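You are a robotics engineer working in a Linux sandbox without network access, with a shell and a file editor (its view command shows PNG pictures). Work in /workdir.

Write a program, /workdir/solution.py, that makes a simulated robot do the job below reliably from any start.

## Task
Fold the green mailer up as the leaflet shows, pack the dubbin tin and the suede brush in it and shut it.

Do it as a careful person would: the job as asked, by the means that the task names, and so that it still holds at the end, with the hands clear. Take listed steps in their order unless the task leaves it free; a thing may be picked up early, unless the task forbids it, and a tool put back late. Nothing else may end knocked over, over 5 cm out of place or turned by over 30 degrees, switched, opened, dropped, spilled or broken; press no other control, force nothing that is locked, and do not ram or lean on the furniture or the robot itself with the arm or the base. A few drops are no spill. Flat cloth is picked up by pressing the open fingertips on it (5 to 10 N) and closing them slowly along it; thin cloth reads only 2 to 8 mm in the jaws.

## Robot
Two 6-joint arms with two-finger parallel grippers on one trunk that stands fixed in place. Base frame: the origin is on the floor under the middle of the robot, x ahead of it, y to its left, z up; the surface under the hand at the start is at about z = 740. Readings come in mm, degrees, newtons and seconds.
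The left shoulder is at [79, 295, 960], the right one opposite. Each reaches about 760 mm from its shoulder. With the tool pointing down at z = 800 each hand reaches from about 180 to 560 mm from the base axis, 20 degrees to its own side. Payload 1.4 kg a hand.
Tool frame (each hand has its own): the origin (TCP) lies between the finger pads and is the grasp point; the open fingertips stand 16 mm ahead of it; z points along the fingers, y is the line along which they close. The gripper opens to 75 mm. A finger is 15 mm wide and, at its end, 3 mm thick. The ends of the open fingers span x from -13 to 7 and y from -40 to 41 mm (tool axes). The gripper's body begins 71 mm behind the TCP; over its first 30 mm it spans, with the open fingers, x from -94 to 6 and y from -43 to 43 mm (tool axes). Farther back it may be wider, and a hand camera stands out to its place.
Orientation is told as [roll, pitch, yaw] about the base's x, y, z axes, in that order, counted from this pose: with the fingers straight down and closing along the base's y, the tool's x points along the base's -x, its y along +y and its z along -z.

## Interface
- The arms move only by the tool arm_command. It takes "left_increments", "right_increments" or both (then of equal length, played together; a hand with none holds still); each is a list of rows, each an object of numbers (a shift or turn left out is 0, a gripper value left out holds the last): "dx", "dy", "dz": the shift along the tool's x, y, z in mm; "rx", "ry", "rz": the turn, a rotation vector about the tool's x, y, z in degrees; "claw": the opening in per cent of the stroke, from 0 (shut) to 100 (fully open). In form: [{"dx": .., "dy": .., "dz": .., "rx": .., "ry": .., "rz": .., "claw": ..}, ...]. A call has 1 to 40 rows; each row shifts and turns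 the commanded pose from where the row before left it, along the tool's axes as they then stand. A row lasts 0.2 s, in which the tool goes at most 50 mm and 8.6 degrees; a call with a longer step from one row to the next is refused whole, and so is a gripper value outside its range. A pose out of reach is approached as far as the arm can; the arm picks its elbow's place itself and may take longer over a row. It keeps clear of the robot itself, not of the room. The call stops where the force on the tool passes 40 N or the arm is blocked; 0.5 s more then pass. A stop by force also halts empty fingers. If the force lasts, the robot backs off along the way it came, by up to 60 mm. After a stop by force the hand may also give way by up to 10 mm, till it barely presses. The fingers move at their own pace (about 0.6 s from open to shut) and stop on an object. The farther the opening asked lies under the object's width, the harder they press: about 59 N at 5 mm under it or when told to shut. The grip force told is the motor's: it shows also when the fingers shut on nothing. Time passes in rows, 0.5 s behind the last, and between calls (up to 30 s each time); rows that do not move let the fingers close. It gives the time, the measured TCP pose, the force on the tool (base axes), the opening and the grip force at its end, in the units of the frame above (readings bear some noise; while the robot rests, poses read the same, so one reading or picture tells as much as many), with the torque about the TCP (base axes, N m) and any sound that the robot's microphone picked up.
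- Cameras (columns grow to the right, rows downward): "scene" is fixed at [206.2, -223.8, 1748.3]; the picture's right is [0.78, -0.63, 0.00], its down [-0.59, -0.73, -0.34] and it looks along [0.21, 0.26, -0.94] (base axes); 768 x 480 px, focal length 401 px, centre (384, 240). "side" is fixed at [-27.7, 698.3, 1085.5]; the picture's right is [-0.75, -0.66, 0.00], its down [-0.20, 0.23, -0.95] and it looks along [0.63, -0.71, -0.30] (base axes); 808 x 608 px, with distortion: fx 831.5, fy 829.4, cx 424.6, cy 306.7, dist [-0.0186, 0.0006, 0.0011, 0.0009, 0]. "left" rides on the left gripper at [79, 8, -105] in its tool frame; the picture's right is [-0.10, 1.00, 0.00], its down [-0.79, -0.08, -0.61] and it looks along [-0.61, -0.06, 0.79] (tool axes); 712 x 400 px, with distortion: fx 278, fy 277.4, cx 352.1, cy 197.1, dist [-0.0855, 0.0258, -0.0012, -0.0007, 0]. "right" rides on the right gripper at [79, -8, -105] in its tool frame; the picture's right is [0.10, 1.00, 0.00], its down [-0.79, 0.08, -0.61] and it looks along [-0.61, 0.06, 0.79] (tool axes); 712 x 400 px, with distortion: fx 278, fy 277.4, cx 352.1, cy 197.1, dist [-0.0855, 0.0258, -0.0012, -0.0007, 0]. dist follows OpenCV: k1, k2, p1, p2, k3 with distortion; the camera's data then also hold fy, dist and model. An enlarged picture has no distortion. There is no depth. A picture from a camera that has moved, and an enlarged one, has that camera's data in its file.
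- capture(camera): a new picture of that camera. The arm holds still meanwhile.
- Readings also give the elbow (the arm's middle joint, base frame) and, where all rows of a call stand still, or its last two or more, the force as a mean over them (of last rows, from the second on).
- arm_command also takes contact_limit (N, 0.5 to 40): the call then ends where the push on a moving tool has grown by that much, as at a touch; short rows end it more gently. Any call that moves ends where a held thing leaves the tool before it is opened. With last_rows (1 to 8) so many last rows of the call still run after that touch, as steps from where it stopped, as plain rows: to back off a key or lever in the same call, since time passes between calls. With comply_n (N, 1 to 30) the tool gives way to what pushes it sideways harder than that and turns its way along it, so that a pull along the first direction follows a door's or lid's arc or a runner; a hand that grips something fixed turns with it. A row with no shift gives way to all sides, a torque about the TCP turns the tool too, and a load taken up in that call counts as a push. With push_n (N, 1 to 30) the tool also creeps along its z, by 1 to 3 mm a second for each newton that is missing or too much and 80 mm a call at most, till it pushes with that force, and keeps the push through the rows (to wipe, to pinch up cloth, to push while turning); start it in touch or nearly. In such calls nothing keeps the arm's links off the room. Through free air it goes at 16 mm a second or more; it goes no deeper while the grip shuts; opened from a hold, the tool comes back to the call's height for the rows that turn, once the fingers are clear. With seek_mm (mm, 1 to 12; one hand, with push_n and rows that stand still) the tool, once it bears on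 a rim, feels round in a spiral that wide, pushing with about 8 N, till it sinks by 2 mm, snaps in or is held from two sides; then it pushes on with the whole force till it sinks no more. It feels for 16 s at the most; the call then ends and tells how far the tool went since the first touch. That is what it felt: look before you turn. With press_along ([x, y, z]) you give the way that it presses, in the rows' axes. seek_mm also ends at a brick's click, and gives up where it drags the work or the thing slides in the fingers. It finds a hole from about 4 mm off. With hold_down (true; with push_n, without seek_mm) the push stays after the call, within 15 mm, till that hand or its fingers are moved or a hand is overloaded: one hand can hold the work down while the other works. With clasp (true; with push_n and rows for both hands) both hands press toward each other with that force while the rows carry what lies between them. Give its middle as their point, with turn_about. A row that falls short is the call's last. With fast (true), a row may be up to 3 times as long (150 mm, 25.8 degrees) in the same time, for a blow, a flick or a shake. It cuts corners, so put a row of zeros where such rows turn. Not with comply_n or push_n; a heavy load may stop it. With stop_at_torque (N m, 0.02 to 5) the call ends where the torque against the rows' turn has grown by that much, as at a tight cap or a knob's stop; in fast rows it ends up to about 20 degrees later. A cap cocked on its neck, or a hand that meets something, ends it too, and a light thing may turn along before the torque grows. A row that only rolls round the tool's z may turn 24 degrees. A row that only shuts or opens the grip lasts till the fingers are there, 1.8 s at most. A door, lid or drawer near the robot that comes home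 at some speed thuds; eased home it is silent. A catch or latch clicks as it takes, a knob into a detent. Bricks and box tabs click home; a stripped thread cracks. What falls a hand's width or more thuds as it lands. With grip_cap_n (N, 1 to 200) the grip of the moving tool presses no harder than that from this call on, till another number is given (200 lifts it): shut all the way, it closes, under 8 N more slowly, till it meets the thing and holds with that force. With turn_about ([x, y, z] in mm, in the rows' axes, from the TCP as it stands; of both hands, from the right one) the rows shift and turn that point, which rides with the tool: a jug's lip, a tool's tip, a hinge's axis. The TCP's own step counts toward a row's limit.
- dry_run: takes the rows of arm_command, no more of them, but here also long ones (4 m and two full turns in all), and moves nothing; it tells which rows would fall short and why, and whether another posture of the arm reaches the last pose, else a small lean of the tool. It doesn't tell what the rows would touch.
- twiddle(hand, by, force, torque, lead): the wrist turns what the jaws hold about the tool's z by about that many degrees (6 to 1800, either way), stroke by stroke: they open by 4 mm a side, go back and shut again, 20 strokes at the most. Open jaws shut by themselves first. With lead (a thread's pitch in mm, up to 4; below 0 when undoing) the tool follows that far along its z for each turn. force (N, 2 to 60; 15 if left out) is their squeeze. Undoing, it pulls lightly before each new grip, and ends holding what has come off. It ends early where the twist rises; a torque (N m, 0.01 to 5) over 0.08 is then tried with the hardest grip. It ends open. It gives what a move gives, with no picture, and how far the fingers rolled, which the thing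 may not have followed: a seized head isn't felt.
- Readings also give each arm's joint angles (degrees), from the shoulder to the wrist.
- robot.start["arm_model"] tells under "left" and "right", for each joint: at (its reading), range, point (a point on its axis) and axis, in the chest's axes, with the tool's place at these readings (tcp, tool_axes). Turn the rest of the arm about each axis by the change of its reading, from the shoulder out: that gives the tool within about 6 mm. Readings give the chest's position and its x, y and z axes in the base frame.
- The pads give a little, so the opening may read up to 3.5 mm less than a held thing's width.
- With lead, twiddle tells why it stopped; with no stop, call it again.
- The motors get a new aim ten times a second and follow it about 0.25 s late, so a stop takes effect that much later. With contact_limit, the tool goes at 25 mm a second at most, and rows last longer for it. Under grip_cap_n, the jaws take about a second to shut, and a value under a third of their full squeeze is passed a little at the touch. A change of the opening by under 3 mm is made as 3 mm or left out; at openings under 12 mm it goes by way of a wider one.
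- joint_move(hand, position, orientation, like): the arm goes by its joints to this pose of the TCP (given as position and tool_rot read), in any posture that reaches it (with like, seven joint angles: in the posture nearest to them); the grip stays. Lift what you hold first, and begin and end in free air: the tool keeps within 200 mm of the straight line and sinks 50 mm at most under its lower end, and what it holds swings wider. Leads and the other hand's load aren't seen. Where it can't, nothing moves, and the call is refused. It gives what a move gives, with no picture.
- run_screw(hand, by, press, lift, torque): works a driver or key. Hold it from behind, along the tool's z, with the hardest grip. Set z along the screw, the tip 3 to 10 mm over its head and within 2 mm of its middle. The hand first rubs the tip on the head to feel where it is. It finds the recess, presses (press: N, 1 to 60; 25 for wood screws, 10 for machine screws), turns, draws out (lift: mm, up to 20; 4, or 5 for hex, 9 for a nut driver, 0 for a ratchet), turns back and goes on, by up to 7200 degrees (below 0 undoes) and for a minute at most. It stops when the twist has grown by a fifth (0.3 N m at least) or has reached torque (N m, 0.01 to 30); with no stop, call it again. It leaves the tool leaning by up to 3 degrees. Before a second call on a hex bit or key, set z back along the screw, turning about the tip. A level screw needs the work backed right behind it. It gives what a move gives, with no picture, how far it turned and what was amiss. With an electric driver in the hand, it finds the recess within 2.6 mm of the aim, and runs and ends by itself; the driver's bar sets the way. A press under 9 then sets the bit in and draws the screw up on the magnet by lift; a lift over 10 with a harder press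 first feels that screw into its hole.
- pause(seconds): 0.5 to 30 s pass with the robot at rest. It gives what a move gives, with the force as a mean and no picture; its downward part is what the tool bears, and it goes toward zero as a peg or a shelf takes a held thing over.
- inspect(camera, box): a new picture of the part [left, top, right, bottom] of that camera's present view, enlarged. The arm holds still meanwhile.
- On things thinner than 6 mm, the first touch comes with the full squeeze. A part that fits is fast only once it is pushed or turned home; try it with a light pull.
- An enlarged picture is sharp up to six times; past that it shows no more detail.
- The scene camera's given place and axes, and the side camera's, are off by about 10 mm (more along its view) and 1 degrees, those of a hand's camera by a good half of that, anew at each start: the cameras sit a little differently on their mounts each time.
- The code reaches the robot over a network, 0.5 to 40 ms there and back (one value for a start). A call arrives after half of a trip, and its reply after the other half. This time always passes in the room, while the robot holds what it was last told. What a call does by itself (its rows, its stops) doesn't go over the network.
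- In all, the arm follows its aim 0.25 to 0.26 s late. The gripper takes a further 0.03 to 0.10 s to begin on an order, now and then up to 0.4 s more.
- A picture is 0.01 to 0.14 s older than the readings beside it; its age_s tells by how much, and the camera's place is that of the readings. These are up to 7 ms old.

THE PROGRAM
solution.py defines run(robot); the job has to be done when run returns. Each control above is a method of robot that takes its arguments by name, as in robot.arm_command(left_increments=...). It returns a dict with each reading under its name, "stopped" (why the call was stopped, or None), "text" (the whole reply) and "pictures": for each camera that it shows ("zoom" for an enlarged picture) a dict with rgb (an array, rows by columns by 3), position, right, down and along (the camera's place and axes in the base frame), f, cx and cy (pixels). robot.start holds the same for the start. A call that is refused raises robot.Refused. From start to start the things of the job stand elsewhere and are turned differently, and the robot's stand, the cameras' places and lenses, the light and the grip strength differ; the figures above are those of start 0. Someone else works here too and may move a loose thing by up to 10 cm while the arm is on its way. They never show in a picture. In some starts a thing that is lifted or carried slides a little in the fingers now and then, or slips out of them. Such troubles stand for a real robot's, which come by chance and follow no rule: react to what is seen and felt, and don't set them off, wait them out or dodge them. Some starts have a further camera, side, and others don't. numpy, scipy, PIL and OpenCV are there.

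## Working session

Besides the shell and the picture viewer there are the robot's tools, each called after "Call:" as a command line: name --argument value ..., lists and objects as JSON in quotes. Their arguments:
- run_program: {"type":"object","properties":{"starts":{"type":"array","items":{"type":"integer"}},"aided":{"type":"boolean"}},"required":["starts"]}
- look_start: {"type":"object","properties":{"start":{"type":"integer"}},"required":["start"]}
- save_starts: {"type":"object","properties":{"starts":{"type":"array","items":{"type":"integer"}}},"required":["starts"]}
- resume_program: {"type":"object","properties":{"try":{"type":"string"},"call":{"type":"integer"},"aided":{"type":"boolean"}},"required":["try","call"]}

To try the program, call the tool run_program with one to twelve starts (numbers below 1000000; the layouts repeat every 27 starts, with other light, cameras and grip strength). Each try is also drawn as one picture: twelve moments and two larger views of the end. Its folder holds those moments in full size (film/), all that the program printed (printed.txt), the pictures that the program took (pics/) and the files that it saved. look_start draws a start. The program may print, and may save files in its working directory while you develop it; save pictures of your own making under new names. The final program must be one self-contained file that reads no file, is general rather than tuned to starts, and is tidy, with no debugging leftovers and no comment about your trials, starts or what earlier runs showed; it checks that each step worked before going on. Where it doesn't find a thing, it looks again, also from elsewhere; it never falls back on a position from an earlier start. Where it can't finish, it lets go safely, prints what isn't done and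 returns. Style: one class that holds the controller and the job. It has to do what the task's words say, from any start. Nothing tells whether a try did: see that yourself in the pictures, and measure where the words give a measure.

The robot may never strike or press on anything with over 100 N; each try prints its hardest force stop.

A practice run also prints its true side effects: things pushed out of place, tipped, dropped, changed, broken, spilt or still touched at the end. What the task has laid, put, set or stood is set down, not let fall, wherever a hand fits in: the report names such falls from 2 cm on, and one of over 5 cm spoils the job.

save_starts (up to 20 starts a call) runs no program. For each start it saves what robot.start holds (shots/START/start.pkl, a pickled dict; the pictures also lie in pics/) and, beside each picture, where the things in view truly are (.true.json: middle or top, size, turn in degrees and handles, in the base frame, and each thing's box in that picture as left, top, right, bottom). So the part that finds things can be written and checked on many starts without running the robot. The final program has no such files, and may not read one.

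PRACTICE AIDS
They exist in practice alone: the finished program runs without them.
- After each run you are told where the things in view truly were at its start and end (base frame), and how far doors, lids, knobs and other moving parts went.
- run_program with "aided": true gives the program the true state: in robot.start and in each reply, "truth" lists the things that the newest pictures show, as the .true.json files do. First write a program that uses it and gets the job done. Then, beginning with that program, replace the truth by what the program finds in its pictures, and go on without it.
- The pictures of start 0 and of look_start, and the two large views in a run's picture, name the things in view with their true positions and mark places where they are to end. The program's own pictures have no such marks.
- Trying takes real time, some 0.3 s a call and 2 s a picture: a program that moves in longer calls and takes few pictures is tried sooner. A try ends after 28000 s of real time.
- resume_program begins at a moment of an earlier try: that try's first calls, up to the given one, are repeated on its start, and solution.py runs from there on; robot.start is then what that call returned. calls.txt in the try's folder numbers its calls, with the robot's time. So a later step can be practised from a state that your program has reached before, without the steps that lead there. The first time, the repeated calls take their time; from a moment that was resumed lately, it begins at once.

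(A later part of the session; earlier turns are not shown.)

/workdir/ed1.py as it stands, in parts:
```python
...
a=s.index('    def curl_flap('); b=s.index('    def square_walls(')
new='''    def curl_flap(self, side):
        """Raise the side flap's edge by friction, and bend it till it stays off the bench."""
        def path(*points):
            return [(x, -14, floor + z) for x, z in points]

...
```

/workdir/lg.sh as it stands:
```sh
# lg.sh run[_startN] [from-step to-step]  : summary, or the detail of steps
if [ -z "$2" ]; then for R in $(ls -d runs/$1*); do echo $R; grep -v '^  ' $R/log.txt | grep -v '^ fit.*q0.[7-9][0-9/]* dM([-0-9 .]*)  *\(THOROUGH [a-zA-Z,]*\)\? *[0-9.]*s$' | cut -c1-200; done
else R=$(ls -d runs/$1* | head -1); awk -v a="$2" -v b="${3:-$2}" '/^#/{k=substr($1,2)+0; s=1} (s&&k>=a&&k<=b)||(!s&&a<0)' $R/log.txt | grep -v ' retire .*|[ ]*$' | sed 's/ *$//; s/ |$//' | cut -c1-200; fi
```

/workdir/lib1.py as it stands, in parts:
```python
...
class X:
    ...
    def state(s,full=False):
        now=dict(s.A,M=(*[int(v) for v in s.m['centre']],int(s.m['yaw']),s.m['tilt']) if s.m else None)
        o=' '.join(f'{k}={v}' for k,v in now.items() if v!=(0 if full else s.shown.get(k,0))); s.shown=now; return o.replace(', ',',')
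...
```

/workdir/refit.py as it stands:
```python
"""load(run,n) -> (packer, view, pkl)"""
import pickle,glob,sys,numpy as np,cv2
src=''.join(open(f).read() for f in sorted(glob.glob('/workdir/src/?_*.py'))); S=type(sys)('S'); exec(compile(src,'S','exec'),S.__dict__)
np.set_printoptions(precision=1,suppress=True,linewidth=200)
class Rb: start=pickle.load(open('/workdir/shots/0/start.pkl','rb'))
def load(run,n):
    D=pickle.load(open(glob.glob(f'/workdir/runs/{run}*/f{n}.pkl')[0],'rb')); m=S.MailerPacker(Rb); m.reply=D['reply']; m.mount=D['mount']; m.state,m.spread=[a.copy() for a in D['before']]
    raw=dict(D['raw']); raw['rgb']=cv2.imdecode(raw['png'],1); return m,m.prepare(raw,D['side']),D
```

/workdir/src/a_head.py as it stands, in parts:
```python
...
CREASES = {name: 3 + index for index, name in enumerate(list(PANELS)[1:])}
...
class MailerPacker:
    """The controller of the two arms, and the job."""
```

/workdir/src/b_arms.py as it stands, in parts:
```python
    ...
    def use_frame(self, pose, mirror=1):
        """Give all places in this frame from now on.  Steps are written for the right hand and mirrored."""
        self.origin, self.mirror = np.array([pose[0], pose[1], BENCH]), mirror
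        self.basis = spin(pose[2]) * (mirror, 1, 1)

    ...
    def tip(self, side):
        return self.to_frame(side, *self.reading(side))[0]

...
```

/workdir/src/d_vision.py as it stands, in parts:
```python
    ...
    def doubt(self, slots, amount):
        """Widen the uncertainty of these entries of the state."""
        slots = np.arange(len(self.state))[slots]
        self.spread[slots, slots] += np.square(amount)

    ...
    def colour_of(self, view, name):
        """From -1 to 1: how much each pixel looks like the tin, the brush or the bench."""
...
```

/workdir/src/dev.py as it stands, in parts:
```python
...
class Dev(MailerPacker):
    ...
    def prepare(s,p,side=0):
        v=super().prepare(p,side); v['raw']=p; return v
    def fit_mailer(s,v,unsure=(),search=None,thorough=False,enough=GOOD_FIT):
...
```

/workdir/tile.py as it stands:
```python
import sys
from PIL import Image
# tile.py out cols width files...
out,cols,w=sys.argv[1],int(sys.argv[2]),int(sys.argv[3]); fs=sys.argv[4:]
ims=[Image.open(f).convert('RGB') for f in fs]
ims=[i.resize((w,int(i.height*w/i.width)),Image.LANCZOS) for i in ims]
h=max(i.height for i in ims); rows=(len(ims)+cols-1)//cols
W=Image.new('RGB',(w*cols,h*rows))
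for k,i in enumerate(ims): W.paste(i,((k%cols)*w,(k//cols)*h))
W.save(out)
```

```bash
cd /workdir && cat > gl2.py <<'E'
from refit import *
cases=[('089_start0',59),('089_start22',79),('089_start24',27),('089_start25',70),('089_start9',54),('091_start0',63),('091_start10',52),('091_start10',72),('091_start10',77),('091_start10',96),('091_start10',110),('091_start10',116),('091_start10',124),('091_start12',59),('091_start12',68),('091_start12',78),('091_start15',76),('091_start15',81),('091_start16',20),('091_start21',53),('091_start21',71),('091_start21',81),('091_start21',90),('091_start23',33)]
for run,n in cases:
    m,v,D=load(run+'/..'[:0],n) if 0 else (None,None,None)
    D=pickle.load(open(f'runs/{run}/f{n}.pkl','rb')); D2=pickle.load(open(f'runs/{run}/f{n+1}.pkl','rb'))
    m=S.MailerPacker(Rb); m.reply=D['reply']; m.mount=D['mount']; raw=dict(D['raw']); raw['rgb']=cv2.imdecode(raw['png'],1); side=D['side']
    v=m.prepare(raw,side); out=f'{run} {n}'
    def tipm():
        m.use_frame(m.state); return m.tip(side)
    m.state,m.spread=[a.copy() for a in D['before']]; t0=tipm(); s0=m.state.copy()
    for DD,uns in ((D,()),(D,D2['unsure']),(D2,D2['unsure'])):
        m.state,m.spread=[a.copy() for a in DD['before']]
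        if DD is D: m.doubt([S.CREASES[k] for k in uns],8)
        q=m.fit_mailer(v,uns,thorough=True,enough=0)
        ch=' '.join(f'{k[:1]+k.split()[-1][:2]}{m.state[i]:.0f}' for k,i in S.CREASES.items() if abs(m.state[i]-s0[i])>8)
        out+=f' | {q:.2f} {np.round(tipm()-t0).astype(int)} {ch}'
    print(out,flush=True)
E
python3 gl2.py
```

```text
089_start0 59 | 0.51 [-1 -2  0]  | 0.90 [-1  0  0] lou49 lto60 lin2 | 0.90 [-1  0  0] lou49 lto60 lin2
089_start22 79 | 0.57 [3 3 0]  | 0.58 [3 3 0]  | 0.55 [2 3 0] 
089_start24 27 | 0.52 [0 0 0]  | 0.53 [1 0 1]  | 0.50 [ 1 -5 -3] ffr55 bba20 lli41
089_start25 70 | 0.55 [-3 -1 -1]  | 0.60 [-4 -3  0]  | 0.63 [-4 -3  0] 
089_start9 54 | 0.54 [ 3 -2  0]  | 0.86 [-3 -1  0] lto60 lin-1 | 0.86 [-3 -1  1] lto58 lin1
091_start0 63 | 0.56 [-2 -1  0]  | 0.91 [-2  1  0] lou51 lin0 | 0.91 [-3  1  0] lou51 lin-0
091_start10 52 | 0.47 [-6 -2 -1]  | 0.84 [ 2 -1  0] rou53 rto54 | 0.83 [ 2 -1  0] rou53 rto53
091_start10 72 | 0.50 [1 1 0]  | 0.52 [1 1 0]  | 0.64 [ 4 -1  1] lli-15
091_start10 77 | 0.47 [3 0 0]  | 0.47 [2 0 0]  | 0.46 [ 1  0 -1] 
091_start10 96 | 0.45 [0 4 1]  | 0.50 [1 3 2] lli-18 ttu-11 | 0.49 [2 3 3] lli-18 ttu-11
091_start10 110 | 0.44 [5 1 1]  | 0.24 [1 2 0]  | 0.22 [1 4 0] lli19
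091_start10 116 | 0.47 [4 1 2]  | 0.59 [4 3 1]  | 0.67 [3 3 1] 
091_start10 124 | 0.34 [ 1 -1  0]  | 0.77 [ 3 -2 -1] lli10 ttu13 | 0.77 [ 2 -2 -1] lli10 ttu13
091_start12 59 | 0.57 [-3  0  0]  | 0.89 [-3 -1  0] lou51 | 0.90 [-2  0  0] lou51
091_start12 68 | 0.55 [ 2  1 -1]  | 0.54 [ 2  1 -1]  | 0.54 [3 1 0] 
091_start12 78 | 0.54 [-1  2 -2]  | 0.76 [-2  2 -2] lli-21 ttu-10 | 0.73 [-2  2 -2] lli-21 ttu-10
091_start15 76 | 0.51 [ 0  0 -1]  | 0.61 [ 0 -1 -1] ttu-18 | 0.61 [ 0 -1 -1] ttu-18
091_start15 81 | 0.47 [2 3 1]  | 0.77 [ 2 -3  1]  | 0.76 [ 1 -3  1] 
091_start16 20 | 0.58 [-1  4  1]  | 0.77 [-2  5  0] ttu2 | 0.77 [-3  5  0] ttu2
091_start21 53 | 0.56 [1 0 0]  | 0.62 [2 2 1]  | 0.61 [2 2 1] 
091_start21 71 | 0.54 [ 1  2 -1]  | 0.53 [ 1  2 -1]  | 0.54 [ 1  2 -1] 
091_start21 81 | 0.59 [-1  1  0]  | 0.68 [-1  1  1] lli-16 | 0.68 [-1  1  1] lli-15
091_start21 90 | 0.55 [ 0 -1  0]  | 0.74 [-1  0 -1] ttu51 | 0.74 [ 0  0 -2] ttu51
091_start23 33 | 0.35 [ 2 -1  1]  | 0.64 [ 3 -2  1] bba90 ttu2 | 0.64 [ 3 -2  1] bba89 ttu2
```

```bash
cd /workdir && grep -v '^  ' runs/091_start23/log.txt | sed -n '/raise the back wall/,/fold the left ears/p' | cut -c1-200 | tail -16; python3 tile.py v/a.jpg 2 600 runs/091_start23/o32.jpg runs/091_start23/o34.jpg
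```

```text
#11 t467.5 [F=81 B=68 tk=-3 lfe=-13 rfe=-13 M=421,45,-171] -> raise the back wall
 fit29 scene q0.93/212 dM(5 1 0.1)  OFF rfe:11/-13 rbe:2/-12  2.5s
#12 t523.0 [F=81 B=87 tk=-5 lfe=-13 lbe=-12 rfe=-13 rbe=-12 M=420,49,-171] -> turn the box to face the robot
 fit31 scene q0.78/247 dM(6 2 0.2)  OFF B:81/88 tk:44/-2 rfe:12/-13 rbe:2/-12  1.6s
 fit32 scene q0.82/245 dM(5 2 0.2)  OFF B:81/88 tk:44/-2 rfe:12/-13 rbe:-2/-12 rw:-13/0 THOROUGH rw,B,lid,lbe 5.0s
#13 t553.1 [F=81 B=88 lid=3 tk=-2 lfe=-13 lbe=-12 rfe=-13 rbe=-12 M=449,34,-90] -> fold the right ears in
!! fold the right ears in: the mailer is not as it was
 fit36 scene q0.83/240 dM(5 2 0.2)  OFF B:81/88 tk:43/-2 rfe:14/-13 rbe:-4/-12 rw:-13/0  0.2s
 fit37 scene q0.89/230 dM(5 2 0.2)  OFF B:81/88 tk:42/-2 rfe:14/-13 rbe:-4/-12 rw:-14/0 lw:-10/-1 THOROUGH lw,lid 1.2s
#14 t580.6 [F=81 B=88 lid=3 tk=-2 lfe=-13 lbe=-12 rfe=-13 rbe=-12 M=449,34,-90] -> fold the right ears in
!! fold the right ears in: the mailer is not as it was
 fit41 scene q0.89/233 dM(5 2 0.2)  OFF B:81/88 tk:41/-2 rfe:15/-13 rbe:-4/-12 rw:-14/0 lw:-11/-1  0.1s
#15 t601.2 [F=81 B=88 lid=3 tk=-2 lfe=-13 lbe=-12 rfe=-13 rbe=-12 M=449,34,-90] -> fold the right ears in
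 fit46 scene q0.81/225 dM(5 2 0.2)  OFF lid:44/2 tk:41/-2 rw:-14/0 lw:-11/-1  2.7s
 fit47 scene q0.84/214 dM(5 3 0.2)  OFF lid:44/2 tk:41/-2 rw:-18/0 lbe:-2/-12 lw:-11/-1 THOROUGH rw,B,lw,lid,lbe 5.1s
#16 t670.5 [F=79 B=76 lid=2 tk=-2 lfe=-13 lbe=-12 rfe=90 rbe=87 M=449,35,-90] -> fold the left ears in
```

View /workdir/v/a.jpg

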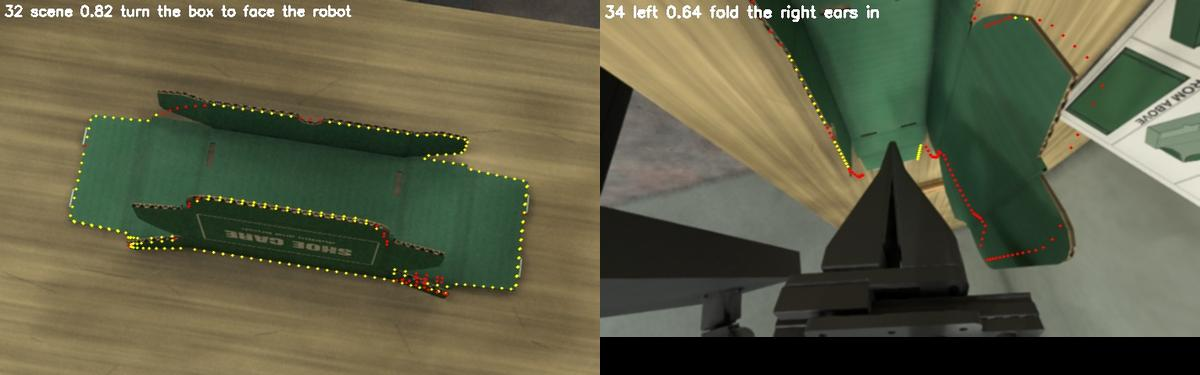

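```bash
cd /workdir && for s in 15 25 20; do grep -B9 'hand was stopped' runs/091_start$s/log.txt | cut -c1-200 | sed 's/\[F=.*M=/M=/'; echo ----; done | head -70
```

```text
  [1077] l take.fly (-1 -26 75) e(1 1 0) F(0 0 2) o75 |   
  find tin left c1.42 [553. 223.   0.] true [546.0, 235.0, 750.0] -28.0 0
  [1080] l take.touch.fly (0 -6 39) e(0 3 1) F(0 -2 2) o75 |   
  [1083] l take.touch (-1 -5 1) e(0 0 0) F(0 0 4) o74 |  stopped in row 15 (left hand): the force 
  [1084] l take.fly (0 -1 67) e(1 -2 1) F(-1 0 -2) o75 |   
  find tin left c1.48 [558. 222.   0.] true [546.0, 235.0, 750.0] -28.0 0
  [1087] l take.fly (0 6 8) e(0 0 0) F(1 -2 1) o75 |   
  [1090] l take.grip (0 6 8) e(0 0 0) F(1 -2 1) o53 |   
  [1091] l take (0 10 39) e(0 0 0) F(-1 2 -2) o41 |  stopped in row 3 (left hand): the held t 
!! pack the tin: the left hand was stopped
--
  [1120] l take.touch.fly (-5 -2 40) e(1 3 0) F(0 -4 1) o75 |   
  [1124] l take.touch (-4 0 2) e(0 0 0) F(1 -4 0) o75 |  stopped in row 16 (left hand): the force 
  [1126] l take.fly (-4 2 66) e(0 -1 2) F(0 0 -1) o75 |   
  find tin left c1.29 [656. 243.   0.] true [641.0, 254.0, 750.0] -28.0 0
  [1128] l take.fly (-4 8 9) e(0 2 -1) F(-1 -2 1) o75 |   
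  [1131] l take.grip (-4 10 10) e(0 0 -1) F(-1 -4 1) o53 |   
  [1132] l take (-4 11 36) e(0 -1 5) F(0 0 -2) o53 |   
  [1133] l  (276 210 35) e(0 0 5) F(0 -2 -2) o53 |   
  [1137] l  (175 -29 67) e(0 0 0) F(0 0 -2) o31 |  stopped in row 15 (left hand): the held  
!! pack the tin: the left hand was stopped
----
  [1006] l take.touch.fly (-8 -5 43) e(1 2 -3) F(1 0 0) o75 |   
  [1010] l take.touch (-8 -5 3) e(0 0 0) F(2 -1 6) o75 |  stopped in row 16 (left hand): the force 
  [1012] l take.fly (-6 -1 67) e(-1 -2 3) F(0 -1 -2) o75 |   
  [1013] l take.fly (-6 -1 67) e(-1 -2 3) F(-1 1 -1) o75 |   
  find tin left c1.49 [626. 294.   0.] true [628.0, 278.0, 750.0] -144.0 0
  [1015] l take.fly (-6 3 11) e(-1 0 -1) F(0 0 2) o75 |   
  [1018] l take.grip (-5 5 12) e(-2 -2 -2) F(-1 -2 2) o52 |   
  [1020] l take (-6 3 38) e(-1 0 4) F(0 0 -2) o53 |   
  [1020] l  (303 184 38) e(0 0 0) F(0 0 -2) o45 |  stopped in row 1 (left hand): the held t 
!! pack the tin: the left hand was stopped
--
  [1037] l take.touch (-4 -4 3) e(0 0 0) F(1 -3 0) o75 |  stopped in row 15 (left hand): the force 
  [1038] l take.fly (-4 -1 67) e(0 -1 4) F(0 0 -2) o75 |   
  [1039] l take.fly (-4 -1 67) e(0 -1 4) F(0 0 -1) o75 |   
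  find tin left c1.48 [624. 292.   0.] true [625.0, 275.0, 750.0] -147.0 0
  [1042] l take.fly (-4 4 10) e(-1 0 1) F(0 -2 1) o75 |   
  [1045] l take.grip (-4 5 10) e(-1 -1 0) F(-1 0 1) o52 |   
  [1046] l take (-3 6 38) e(-2 -2 4) F(0 0 -2) o52 |   
  [1047] l  (301 181 37) e(2 0 6) F(1 0 -3) o52 |   
  [1050] l  (182 -28 56) e(0 0 0) F(0 1 -1) o29 |  stopped in row 13 (left hand): the held  
!! pack the tin: the left hand was stopped
----
  [1173] r take.fly (5 2 64) e(-1 -1 4) F(-1 1 -1) o75 |   
  [1174] r take.fly (5 2 64) e(-1 -1 4) F(0 0 0) o75 |   
  [1175] r take.fly (3 2 68) e(1 -1 0) F(0 3 -1) o75 |   
  find brush right c1.63 [ 648. -318.   -2.] true [635.0, -313.0, 752.0] -1.0 0
  [1178] r take.fly (5 9 12) e(0 2 -4) F(0 -2 1) o75 |   
  [1179] r take.fly (5 9 12) e(0 2 -4) F(0 0 0) o75 |   
  [1181] r take.fly (6 12 9) e(-1 -1 -2) F(0 -4 1) o75 |   
  [1185] r take.grip (5 12 9) e(0 -1 -1) F(0 -2 3) o33 |   
  [1187] r take (6 13 36) e(0 0 0) F(0 2 -1) o18 |  stopped in row 3 (right hand): the held  
!! pack the brush: the right hand was stopped
--
  [1256] l take.touch (3 14 7) e(0 0 0) F(0 -4 0) o75 |  stopped in row 4 (left hand): the force  
  [1257] l take.touch (3 14 6) e(0 0 0) F(0 -4 4) o75 |  stopped in row 4 (left hand): the force  
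  [1258] l take.fly (3 14 70) e(0 0 3) F(1 -2 -1) o75 |   
  find tin left c1.57 [683. 335.   0.] true [663.0, 341.0, 750.0] -63.0 0
  [1261] l take.fly (2 15 15) e(0 1 -1) F(0 1 1) o75 |   
  [1264] l take.grip (2 15 13) e(0 1 0) F(0 0 1) o53 |   
  [1265] l take (2 16 40) e(0 0 5) F(0 0 -2) o53 |   
  [1266] l  (357 235 39) e(0 1 6) F(0 0 -2) o53 |   
  [1270] l  (190 -27 51) e(0 0 0) F(-1 1 -1) o29 |  stopped in row 16 (left hand): the held  
!! pack the tin: the left hand was stopped
----
```

```bash
cd /workdir && for s in 12 16; do grep '^#.*brush$\|^#.*brush aside\|find brush\|^!!' runs/091_start$s/log.txt | cut -c1-200 | sed 's/\[.*M=/M=/' | head -28; echo ----; done
```

```text
  find brush scene c1.20 [ 381. -228.   81.] true [374.0, -230.0, 752.0] 81.0 0
  find brush scene c1.66 [ 381. -227.   81.] true [374.0, -230.0, 752.0] 81.0 0
#1 t52.9 M=414,-31,-26] -> set the brush aside
  find brush right c0.89 [ 377. -217.   81.] true [374.0, -230.0, 752.0] 81.0 0
!! set the brush aside: the brush is not where it was
  find brush scene c1.75 [ 382. -228.   81.] true [374.0, -230.0, 752.0] 81.0 0
#2 t64.6 M=414,-31,-26] -> set the brush aside
  find brush right c0.91 [ 377. -218.   81.] true [374.0, -230.0, 752.0] 81.0 0
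  find brush right c0.76 [ 378. -215.   81.] true [374.0, -230.0, 752.0] 81.0 0
!! set the brush aside: the brush is not where it was
  find brush scene c1.74 [ 382. -228.   81.] true [374.0, -230.0, 752.0] 81.0 0
#3 t84.4 M=414,-31,-26] -> set the brush aside
  find brush right c0.90 [ 377. -217.   81.] true [374.0, -230.0, 752.0] 81.0 0
  find brush right c0.74 [ 379. -215.   81.] true [374.0, -230.0, 752.0] 81.0 0
  find brush scene c1.73 [ 380. -275.  151.] true [372.0, -277.0, 752.0] -30.0 0
#20 t938.0 M=425,25,-89] -> pack the brush
  find brush right c0.83 [ 371. -285.  149.] true [372.0, -277.0, 752.0] -30.0 0
!! pack the brush: the brush is not where it was
  find brush scene c1.73 [ 373. -277.  149.] true [372.0, -277.0, 752.0] -30.0 0
#21 t949.4 M=425,25,-89] -> pack the brush
  find brush right c0.84 [ 369. -284.  149.] true [372.0, -277.0, 752.0] -30.0 0
!! pack the brush: the brush is not where it was
  find brush scene c1.73 [ 373. -277.  149.] true [372.0, -277.0, 752.0] -30.0 0
#22 t958.1 M=425,25,-89] -> pack the brush
  find brush right c0.84 [ 370. -285.  149.] true [372.0, -277.0, 752.0] -30.0 0
  find brush right c0.69 [ 370. -285.  149.] true [372.0, -277.0, 752.0] -30.0 0
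  find brush scene c1.22 [435.4   0.8   0. ] true [431.0, 2.0, 755.0] 2.0 0
  find brush right c1.20 [459.3  27.5  86. ] true [452.0, 6.0, 755.0] 86.0 0
----
  find brush scene c1.76 [ 405. -279.  167.] true [398.0, -275.0, 752.0] -14.0 0
  find brush scene c1.75 [ 405. -279.  167.] true [398.0, -275.0, 752.0] -14.0 0
#1 t58.8 M=426,-37,-123] -> set the brush aside
  find brush right c1.30 [ 389. -278.  168.] true [398.0, -275.0, 752.0] -14.0 0
  find brush right c1.20 [ 370. -275.  168.] true [398.0, -275.0, 752.0] -14.0 0
!! set the brush aside: the brush is not where it was
  find brush scene c1.78 [ 404. -278.  167.] true [398.0, -275.0, 752.0] -14.0 0
#2 t80.2 M=426,-37,-123] -> set the brush aside
  find brush right c1.32 [ 388. -277.  167.] true [398.0, -275.0, 752.0] -14.0 0
  find brush right c1.22 [ 371. -273.  166.] true [398.0, -275.0, 752.0] -14.0 0
!! set the brush aside: the brush is not where it was
  find brush scene c1.77 [ 404. -278.  168.] true [398.0, -275.0, 752.0] -14.0 0
#3 t98.8 M=426,-37,-123] -> set the brush aside
  find brush right c1.31 [ 388. -278.  166.] true [398.0, -275.0, 752.0] -14.0 0
  find brush right c1.20 [ 371. -275.  170.] true [398.0, -275.0, 752.0] -14.0 0
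  find brush scene c1.76 [ 349. -344.  120.] true [342.0, -342.0, 752.0] -60.0 0
#21 t996.6 M=429,-6,-92] -> pack the brush
  find brush right c1.56 [ 352. -339.  122.] true [342.0, -342.0, 752.0] -60.0 0
  find brush right c1.40 [ 354. -342.  121.] true [342.0, -342.0, 752.0] -60.0 0
  find brush scene c1.63 [430.9 -26.3   2. ] true [428.0, -33.0, 755.0] -1.0 0
  find brush right c1.09 [465.9  21.7  90. ] true [460.0, -4.0, 755.0] 86.0 0
!! The mailer is folded, packed and shut.
----
```

```bash
cd /workdir && for s in 12 16 25 1; do n=$(grep '^#.*close the lid' runs/091_start$s/log.txt | head -1 | cut -d' ' -f1 | tr -d '#'); sh lg.sh 091_start$s $n $n | grep -v 'retire\|back_box\|clear_hands' | sed 's/lfe.*M=/M=/;s/in=.*//' | cut -c1-150 | tail -22; grep "^#$((n+1)) " runs/091_start$s/log.txt | sed 's/lfe.*M=/M=/' | cut -c1-150; done
```

```text
  [1297] r lead.steer (0 -2 157) e(2 0 1) F(2 3 2) o42 H1 | lid=17 tk=62
  [1298] r lead.steer (1 -26 141) e(2 1 1) F(2 2 1) o42 H1 | B=92 lid=29 tk=64 
  [1300] r lead.steer (1 -40 119) e(1 5 5) F(1 -2 2) o42 H1 | lid=41 tk=75 M=425,2,3 
  [1300] r lead.steer (1 -33 125) e(0 2 2) F(0 -2 2) o42 H2 | lid=36 tk=80
  [1301] r lead.steer (1 -36 115) e(0 1 -2) F(-1 -2 5) o42 H1 | lid=40 tk=88 
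  [1302] r lead.steer (1 -37 113) e(-1 0 -4) F(-1 -2 5) o42 H3 | lid=41 tk=89
  [1303] r lead.steer (1 -39 95) e(-2 1 -4) F(0 -5 6) o42 H2 | lid=50 tk=104 M=426,3,3 
  [1304] r change_finger (1 -39 94) e(-2 1 -3) F(-1 -4 5) o32 H2 | B=91 tk=103
  [1305] r lead.steer (2 -37 87) e(-4 1 -4) F(1 -3 4) o33 H4 | lid=48 tk=110 M=427,5,3 
  [1306] r lead.steer (1 -36 72) e(-3 2 -4) F(0 -6 5) o33 H3 | lid=55 tk=118
  [1307] r lead.steer (2 -39 58) e(-4 2 -2) F(-1 -4 5) o30 H4 | lid=65 
  [1308] r lead.steer (2 -42 51) e(-4 2 -3) F(-2 -3 4) o31 H4 | lid=70 tk=116
  [1309] r  (6 -12 78) e(-4 -9 -7) F(-2 -1 3) o31 H1 | B=92 lid=67 tk=113 M=431,6,4 
  [1310] r change_finger (6 -16 72) e(-4 -5 -2) F(3 1 2) o56 H1 | F=89 lid=70 tk=75 M=431,-1,5 
  [1312] r  (5 -20 54) e(-5 -6 -8) F(-1 -1 7) o56 H1 | F=90 lid=84 tk=57
  wait 4
  [1319] r  (7 -27 123) e(-1 -2 1) F(-1 -1 -2) o56 H1 | B=91 lid=50 tk=60
  [1320] l  (6 157 71) e(-7 0 5) F(0 0 -2) o0 H1
 fit88 scene q0.62/153 dM(5 -2 0.3)  OFF lid:88/50 tk:90/60  0.4s
  [1333] r fly (-4 -92 136) e(4 2 -1) F(0 0 0) o0
  [1334] r fly (-3 -91 136) e(3 1 -1) F(1 1 1) o0
  fit89 right q0.61/86 dM(7 -1 1.0) [-3.   2.4 -2.4  3.6  3.2  1.2] OFF lid:54/50 tk:89/60 THOROUGH tk,lid 3.0s
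#30 t1343.0 [F=90 B=91 lid=50 tk=60 M=431,-1,5] tin(-36 16 13 ) brush(28 4 15 0) -> close the lid
  [1339] r lead.steer (-1 -4 155) e(1 0 2) F(2 3 2) o42 H1 | B=91 lid=18 tk=56
  [1340] r lead.steer (-1 -29 140) e(2 3 2) F(1 2 2) o42 H2 | B=92 lid=29 tk=61 M=441,-9,-2 
  [1341] r lead.steer (-2 -26 140) e(4 3 2) F(0 -2 0) o42 H1 | lid=28 tk=63
  [1342] r lead.steer (0 -37 120) e(3 4 4) F(-1 0 2) o42 H2 | lid=35 tk=78 M=443,-8,-1 
  [1343] r lead.steer (2 -31 126) e(1 0 0) F(-2 -1 1) o42 H2 | lid=32 tk=79 M=445,-8,-1
  [1344] r lead.steer (3 -37 116) e(-1 0 -5) F(-1 -1 5) o42 H1 | lid=36 tk=84
  [1345] r lead.steer (2 -36 111) e(-2 -2 -5) F(0 -1 4) o42 H1 | lid=38 tk=89
  [1346] r lead.steer (1 -40 94) e(-4 -1 -4) F(-1 -3 5) o42 H1 | lid=46 tk=99 rw=87
  [1347] r change_finger (2 -40 94) e(-4 -1 -3) F(0 -2 5) o32 H2 | tk=100 
  [1347] r lead.steer (2 -36 87) e(-6 -2 -5) F(0 -4 4) o32 H1 | lid=47 tk=110 M=445,-7,-1 
  [1348] r lead.steer (2 -38 73) e(-6 -1 -5) F(0 -3 5) o32 H2 | lid=54 tk=116
  [1349] r lead.steer (1 -42 59) e(-7 0 -5) F(-1 -4 4) o32 H3 | lid=64 tk=114 rw=88
  [1350] r lead.steer (1 -44 51) e(-7 0 -5) F(0 -4 3) o32 H3 | lid=70 tk=110
  [1352] r  (12 -14 79) e(-11 -9 -8) F(-2 -1 4) o33 H2 | lid=65 tk=102 M=451,-5,2 
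  [1352] r change_finger (8 -17 73) e(-7 -6 -2) F(2 3 0) o56 H2 | lid=69 tk=70 M=447,-10,2 
  [1354] r  (8 -21 53) e(-8 -5 -7) F(-1 -1 8) o56 H2 | lid=84 tk=55
  wait 4 | lid=85 tk=54
  [1361] r  (13 -30 122) e(-5 -1 1) F(-1 0 -2) o56 H0 | B=91 lid=50 tk=57
  [1362] l  (5 159 71) e(-5 -2 5) F(-1 0 0) o0 H1
 fit83 scene q0.75/123 dM(7 6 0.4)  OFF lid:88/50 tk:90/57  0.4s
  [1375] r fly (-1 -89 136) e(1 -1 -1) F(0 0 1) o0
  fit84 right q0.82/87 dM(7 11 0.8) [ 0.8  0.2 -0.2 -3.2 -0.1  5.6] OFF lid:53/50 tk:91/57 THOROUGH lid,tk 2.9s
#29 t1384.0 [F=90 B=91 lid=50 tk=57 M=447,-10,2] tin(-32 13 13 ) brush(32 3 15 -1) -> close the lid
  [1338] r lead.steer (0 -4 154) e(2 1 1) F(2 2 1) o42 H1 | lid=16 tk=66
  [1339] r lead.steer (-3 -29 137) e(5 4 3) F(2 2 1) o42 H1 | B=92 lid=26 tk=69 
  [1339] r lead.steer (-2 -25 139) e(6 2 2) F(-1 0 1) o42 H1 | lid=24 tk=72
  [1340] r lead.steer (-2 -39 118) e(7 5 7) F(2 -1 2) o42 H1 | lid=35 tk=81 M=441,-9,-3
  [1341] r lead.steer (5 -31 128) e(2 -1 1) F(-2 -1 1) o42 H0 | lid=28 tk=82 M=444,-9,-3 
  [1342] r lead.steer (4 -37 116) e(-1 0 -3) F(-1 -1 3) o42 H1 | lid=34 tk=87
  [1343] r lead.steer (3 -37 113) e(-3 -1 -5) F(0 -2 4) o42 H0 | lid=35 tk=90
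  [1344] r lead.steer (3 -39 97) e(-5 -1 -6) F(0 -3 4) o42 H1 | lid=42 tk=102
  [1345] r change_finger (2 -39 96) e(-5 -1 -5) F(1 -3 6) o32 H1 | tk=103
  [1346] r lead.steer (0 -38 85) e(-5 0 -5) F(2 -3 5) o32 H2 | lid=47 tk=113 rw=87 
  [1347] r lead.steer (-1 -38 71) e(-5 1 -4) F(-1 -4 5) o32 H2 | lid=54 tk=118 M=444,-8,-3 
  [1348] r lead.steer (-1 -40 57) e(-3 1 -3) F(0 -5 5) o32 H3 | lid=64 rw=88 M=444,-7,-3 
  [1349] r lead.steer (-1 -43 49) e(-1 1 -2) F(-1 -3 4) o32 H2 | lid=70 tk=115
  [1350] r  (6 -13 77) e(-7 -9 -8) F(-2 -2 3) o32 H2 | lid=65 tk=110 M=448,-6,-1 
  [1351] r change_finger (3 -18 70) e(-4 -4 -1) F(2 3 0) o56 H1 | F=89 lid=69 tk=75 M=444,-13,-1
  [1353] r  (3 -21 53) e(-3 -5 -7) F(-1 -1 6) o56 H1 | F=90 lid=84 tk=59
  wait 4 | tk=58
  [1360] r  (5 -28 120) e(-2 -2 2) F(1 -1 0) o56 H0 | B=91 lid=50 tk=61
  [1361] l  (3 158 72) e(-4 -1 4) F(-1 0 -1) o0 H2
 fit80 scene q0.38/175 dM(2 14 -1.7)  OFF lid:88/50 tk:90/61 rw:103/88  0.4s
  [1374] r fly (-2 -90 135) e(2 0 0) F(0 0 1) o0
  fit81 right q0.88/105 dM(13 18 0.8) [ 0.9 -0.   0.5 -4.5  0.9  2.6] OFF rw:103/88 THOROUGH tk,lid 2.7s
#30 t1382.5 [F=90 B=91 lid=50 tk=61 M=444,-13,-1] tin(-31 18 13 ) brush(33 4 15 0) -> close the lid
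  [1256] r lead.steer (0 -1 159) e(3 0 0) F(2 3 0) o42 H1 | B=91 lid=19
  [1257] r lead.steer (0 -26 143) e(3 1 0) F(2 2 1) o42 H1 | B=92 lid=32 tk=54
  [1258] r lead.steer (-1 -41 119) e(4 7 4) F(0 -2 1) o42 H1 | lid=43 tk=69 M=432,-2,-1 
  [1259] r lead.steer (3 -31 128) e(1 1 -2) F(-1 -2 3) o42 H1 | lid=36 tk=74 M=435,-2,0 
  [1260] r lead.steer (2 -38 112) e(0 2 -2) F(-1 -3 5) o42 H2 | lid=44 tk=86
  [1261] r lead.steer (3 -40 97) e(-2 4 -4) F(0 -5 5) o42 H2 | lid=50 tk=96 M=436,-1,0 
  [1261] r lead.steer (2 -39 96) e(-4 4 -4) F(0 -4 6) o42 H2 | lid=51 tk=100 
  [1263] r change_finger (3 -38 95) e(-4 3 -4) F(0 -4 5) o32 H3 | B=91 tk=102
  [1264] r lead.steer (1 -38 85) e(-5 5 -4) F(0 -3 4) o32 H2 | lid=50 tk=109 
  [1265] r lead.steer (0 -38 72) e(-5 5 -4) F(0 -10 4) o27 H7 | lid=60 tk=118 M=436,0,1 
  [1266] r lead.steer (0 -39 57) e(-4 5 -2) F(0 -4 4) o32 H4 | lid=67 tk=116 M=436,1,0 
  [1266] r lead.steer (0 -40 52) e(-2 3 -4) F(-1 -3 4) o32 H4 | lid=71 tk=115
  [1267] r lead.steer (-1 -41 49) e(-1 2 -2) F(-1 -4 4) o32 H4 | lid=73 tk=114
  [1268] r  (5 -11 79) e(-5 -8 -10) F(-2 -1 3) o33 H1 | lid=67 tk=112 M=440,1,1 
  [1270] r change_finger (4 -14 75) e(-4 -5 -6) F(3 3 1) o56 H1 | F=89 lid=70 tk=102 M=439,-4,1 
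  [1272] r  (3 -14 65) e(0 0 0) F(-1 -2 3) o56 H1 | lid=78 tk=98 stopped in row 7 (right hand): the force
  wait 4
  [1278] r  (5 -23 134) e(-2 -1 2) F(1 0 -1) o56 H1
  [1280] l  (1 157 68) e(-2 1 6) F(1 0 -1) o0 H1
 fit77 scene q0.91/98 dM(2 -3 -0.6)  OFF lid:88/78 tk:90/98  0.2s
  [1292] r fly (-3 -89 136) e(3 -1 -1) F(0 0 0) o0
  fit78 right q0.91/105 dM(4 1 -0.4) [-1.   0.9 -1.6  1.8  1.1 -2.9] OFF tk:112/98 THOROUGH lid,tk 2.4s
#26 t1300.4 [F=89 B=91 lid=78 tk=98 M=439,-4,1] tin(-35 4 13 ) brush(20 -2 15 -2) -> press the lid home
```

```bash
cd /workdir && sed -n '/def colour_of/,/def find_thing/p' src/d_vision.py; ls runs/091_start12/pics | sed -n '1,40p' | grep png | tr '\n' ' '; echo; ls runs/091_start16/pics | sed -n '1,50p' | grep png| tr '\n' ' '; sh lg.sh 091_start16 1 1 | cut -c1-150 | head -14
```

```text
    def colour_of(self, view, name):
        """From -1 to 1: how much each pixel looks like the tin, the brush or the bench."""
        yellow, hue = view["yellow"], view["hue"]
        wood = (yellow > 0.06) & (hue > 0.05) & (hue < 0.6)
        if wood.mean() > 0.15 or view["side"] not in self.wood:
            self.wood[view["side"]] = np.median(yellow[wood]), np.median(hue[wood])
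        wood_yellow, wood_hue = self.wood[view["side"]]
        dull = np.clip((0.55 * wood_yellow - yellow) / 0.02, -1, 1)
        if name == "tin":
            return np.where(dull > 0, dull * np.clip(0.4 - yellow / 0.06, 0.1, 1), dull).astype(np.float32)
        redder = np.clip((hue - wood_hue - 0.06) / 0.04, -1, 1)
        if name == "brush":
            return np.where(dull > 0, -0.3, np.minimum(redder, (wood_hue + 0.3 - hue) / 0.04).clip(-1)).astype(np.float32)
        return np.minimum(np.minimum(-dull, -redder), (hue - wood_hue + 0.1) / 0.03).clip(-1).astype(np.float32)

    def find_thing(self, view, name, centre, reach, floor=0):
000_left.png 000_right.png 000_scene.png 000_side.png 005_scene.png 006_zoom.png 009_right.png 015_right.png 019_left.png 025_left.png 026_zoom.png 027_scene.png 028_scene.png 032_left.png 038_left.png 053_zoom.png 054_zoom.png 058_right.png 063_zoom.png 064_zoom.png 
000_left.png 000_right.png 000_scene.png 000_side.png 005_scene.png 006_zoom.png 009_right.png 015_right.png 023_left.png 029_left.png 030_zoom.png 031_scene.png 032_scene.png 036_left.png 043_left.png 058_zoom.png 059_zoom.png 065_right.png 073_right.png 078_zoom.png 079_zoom.png 083_right.png 091_right.png 096_zoom.png 097_zoom.png #1 t58.8 [M=426,-37,-123] -> set the brush aside
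  [63] r take.fly (1 -30 73) e(-1 5 2) F(0 0 2) o75
  [64] r take.fly (1 -30 73) e(-1 5 2) F(0 0 1) o75
  [66] r take.fly (0 -25 75) e(0 0 0) F(0 -2 0) o75
  find brush right c1.30 [ 389. -278.  168.] true [398.0, -275.0, 752.0] -14.0 0
  [68] r take.touch.fly (4 -13 42) e(-1 -3 -2) F(0 0 1) o75
  [72] r take.touch (3 -13 7) e(0 0 0) F(1 -3 3) o75 |  stopped in row 14 (right hand): the forc
  [72] r take.touch (3 -13 6) e(0 0 0) F(3 -3 8) o75 |  stopped in row 3 (right hand): the force
  [74] r take.touch (4 -13 6) e(0 0 0) F(3 -6 9) o75 |  stopped in row 2 (right hand): the force
  [75] r take.fly (2 -17 73) e(0 1 0) F(0 1 -2) o75
  find brush right c1.20 [ 370. -275.  168.] true [398.0, -275.0, 752.0] -14.0 0
!! set the brush aside: the brush is not where it was
  [78] r clear_hands.re (364 -266 143) e(-7 -4 -2) F(0 0 -1) o75
  [79] r clear_hands.re (312 -404 214) e(-2 4 1) F(-2 1 0) o75
```

```bash
cd /workdir && cat > cm.py <<'E'
from refit import *
import json
ims=[]
for f in sys.argv[1:]:
    rgb=cv2.imread(f)[...,::-1]; J=json.load(open(f[:-3]+'json')) if 0 else None
    m=S.MailerPacker(Rb); p=dict(Rb.start['pictures']['right']); p['rgb']=rgb; v=m.prepare(p,1)
    c=m.colour_of(v,'brush'); print(f,m.wood)
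    ims.append(np.hstack([v['colour'].astype(np.uint8)[...,::-1],np.dstack([((c+1)*127).astype(np.uint8)]*3)]))
cv2.imwrite('v/a.jpg',np.vstack(ims))
E
python3 cm.py runs/091_start12/pics/058_right.png runs/091_start16/pics/065_right.png runs/091_start16/pics/073_right.png
```

```text
runs/091_start12/pics/058_right.png {1: (np.float32(0.097403646), np.float32(0.4520344))}
runs/091_start16/pics/065_right.png {1: (np.float32(0.101691104), np.float32(0.294356))}
runs/091_start16/pics/073_right.png {1: (np.float32(0.10162049), np.float32(0.2939949))}
```

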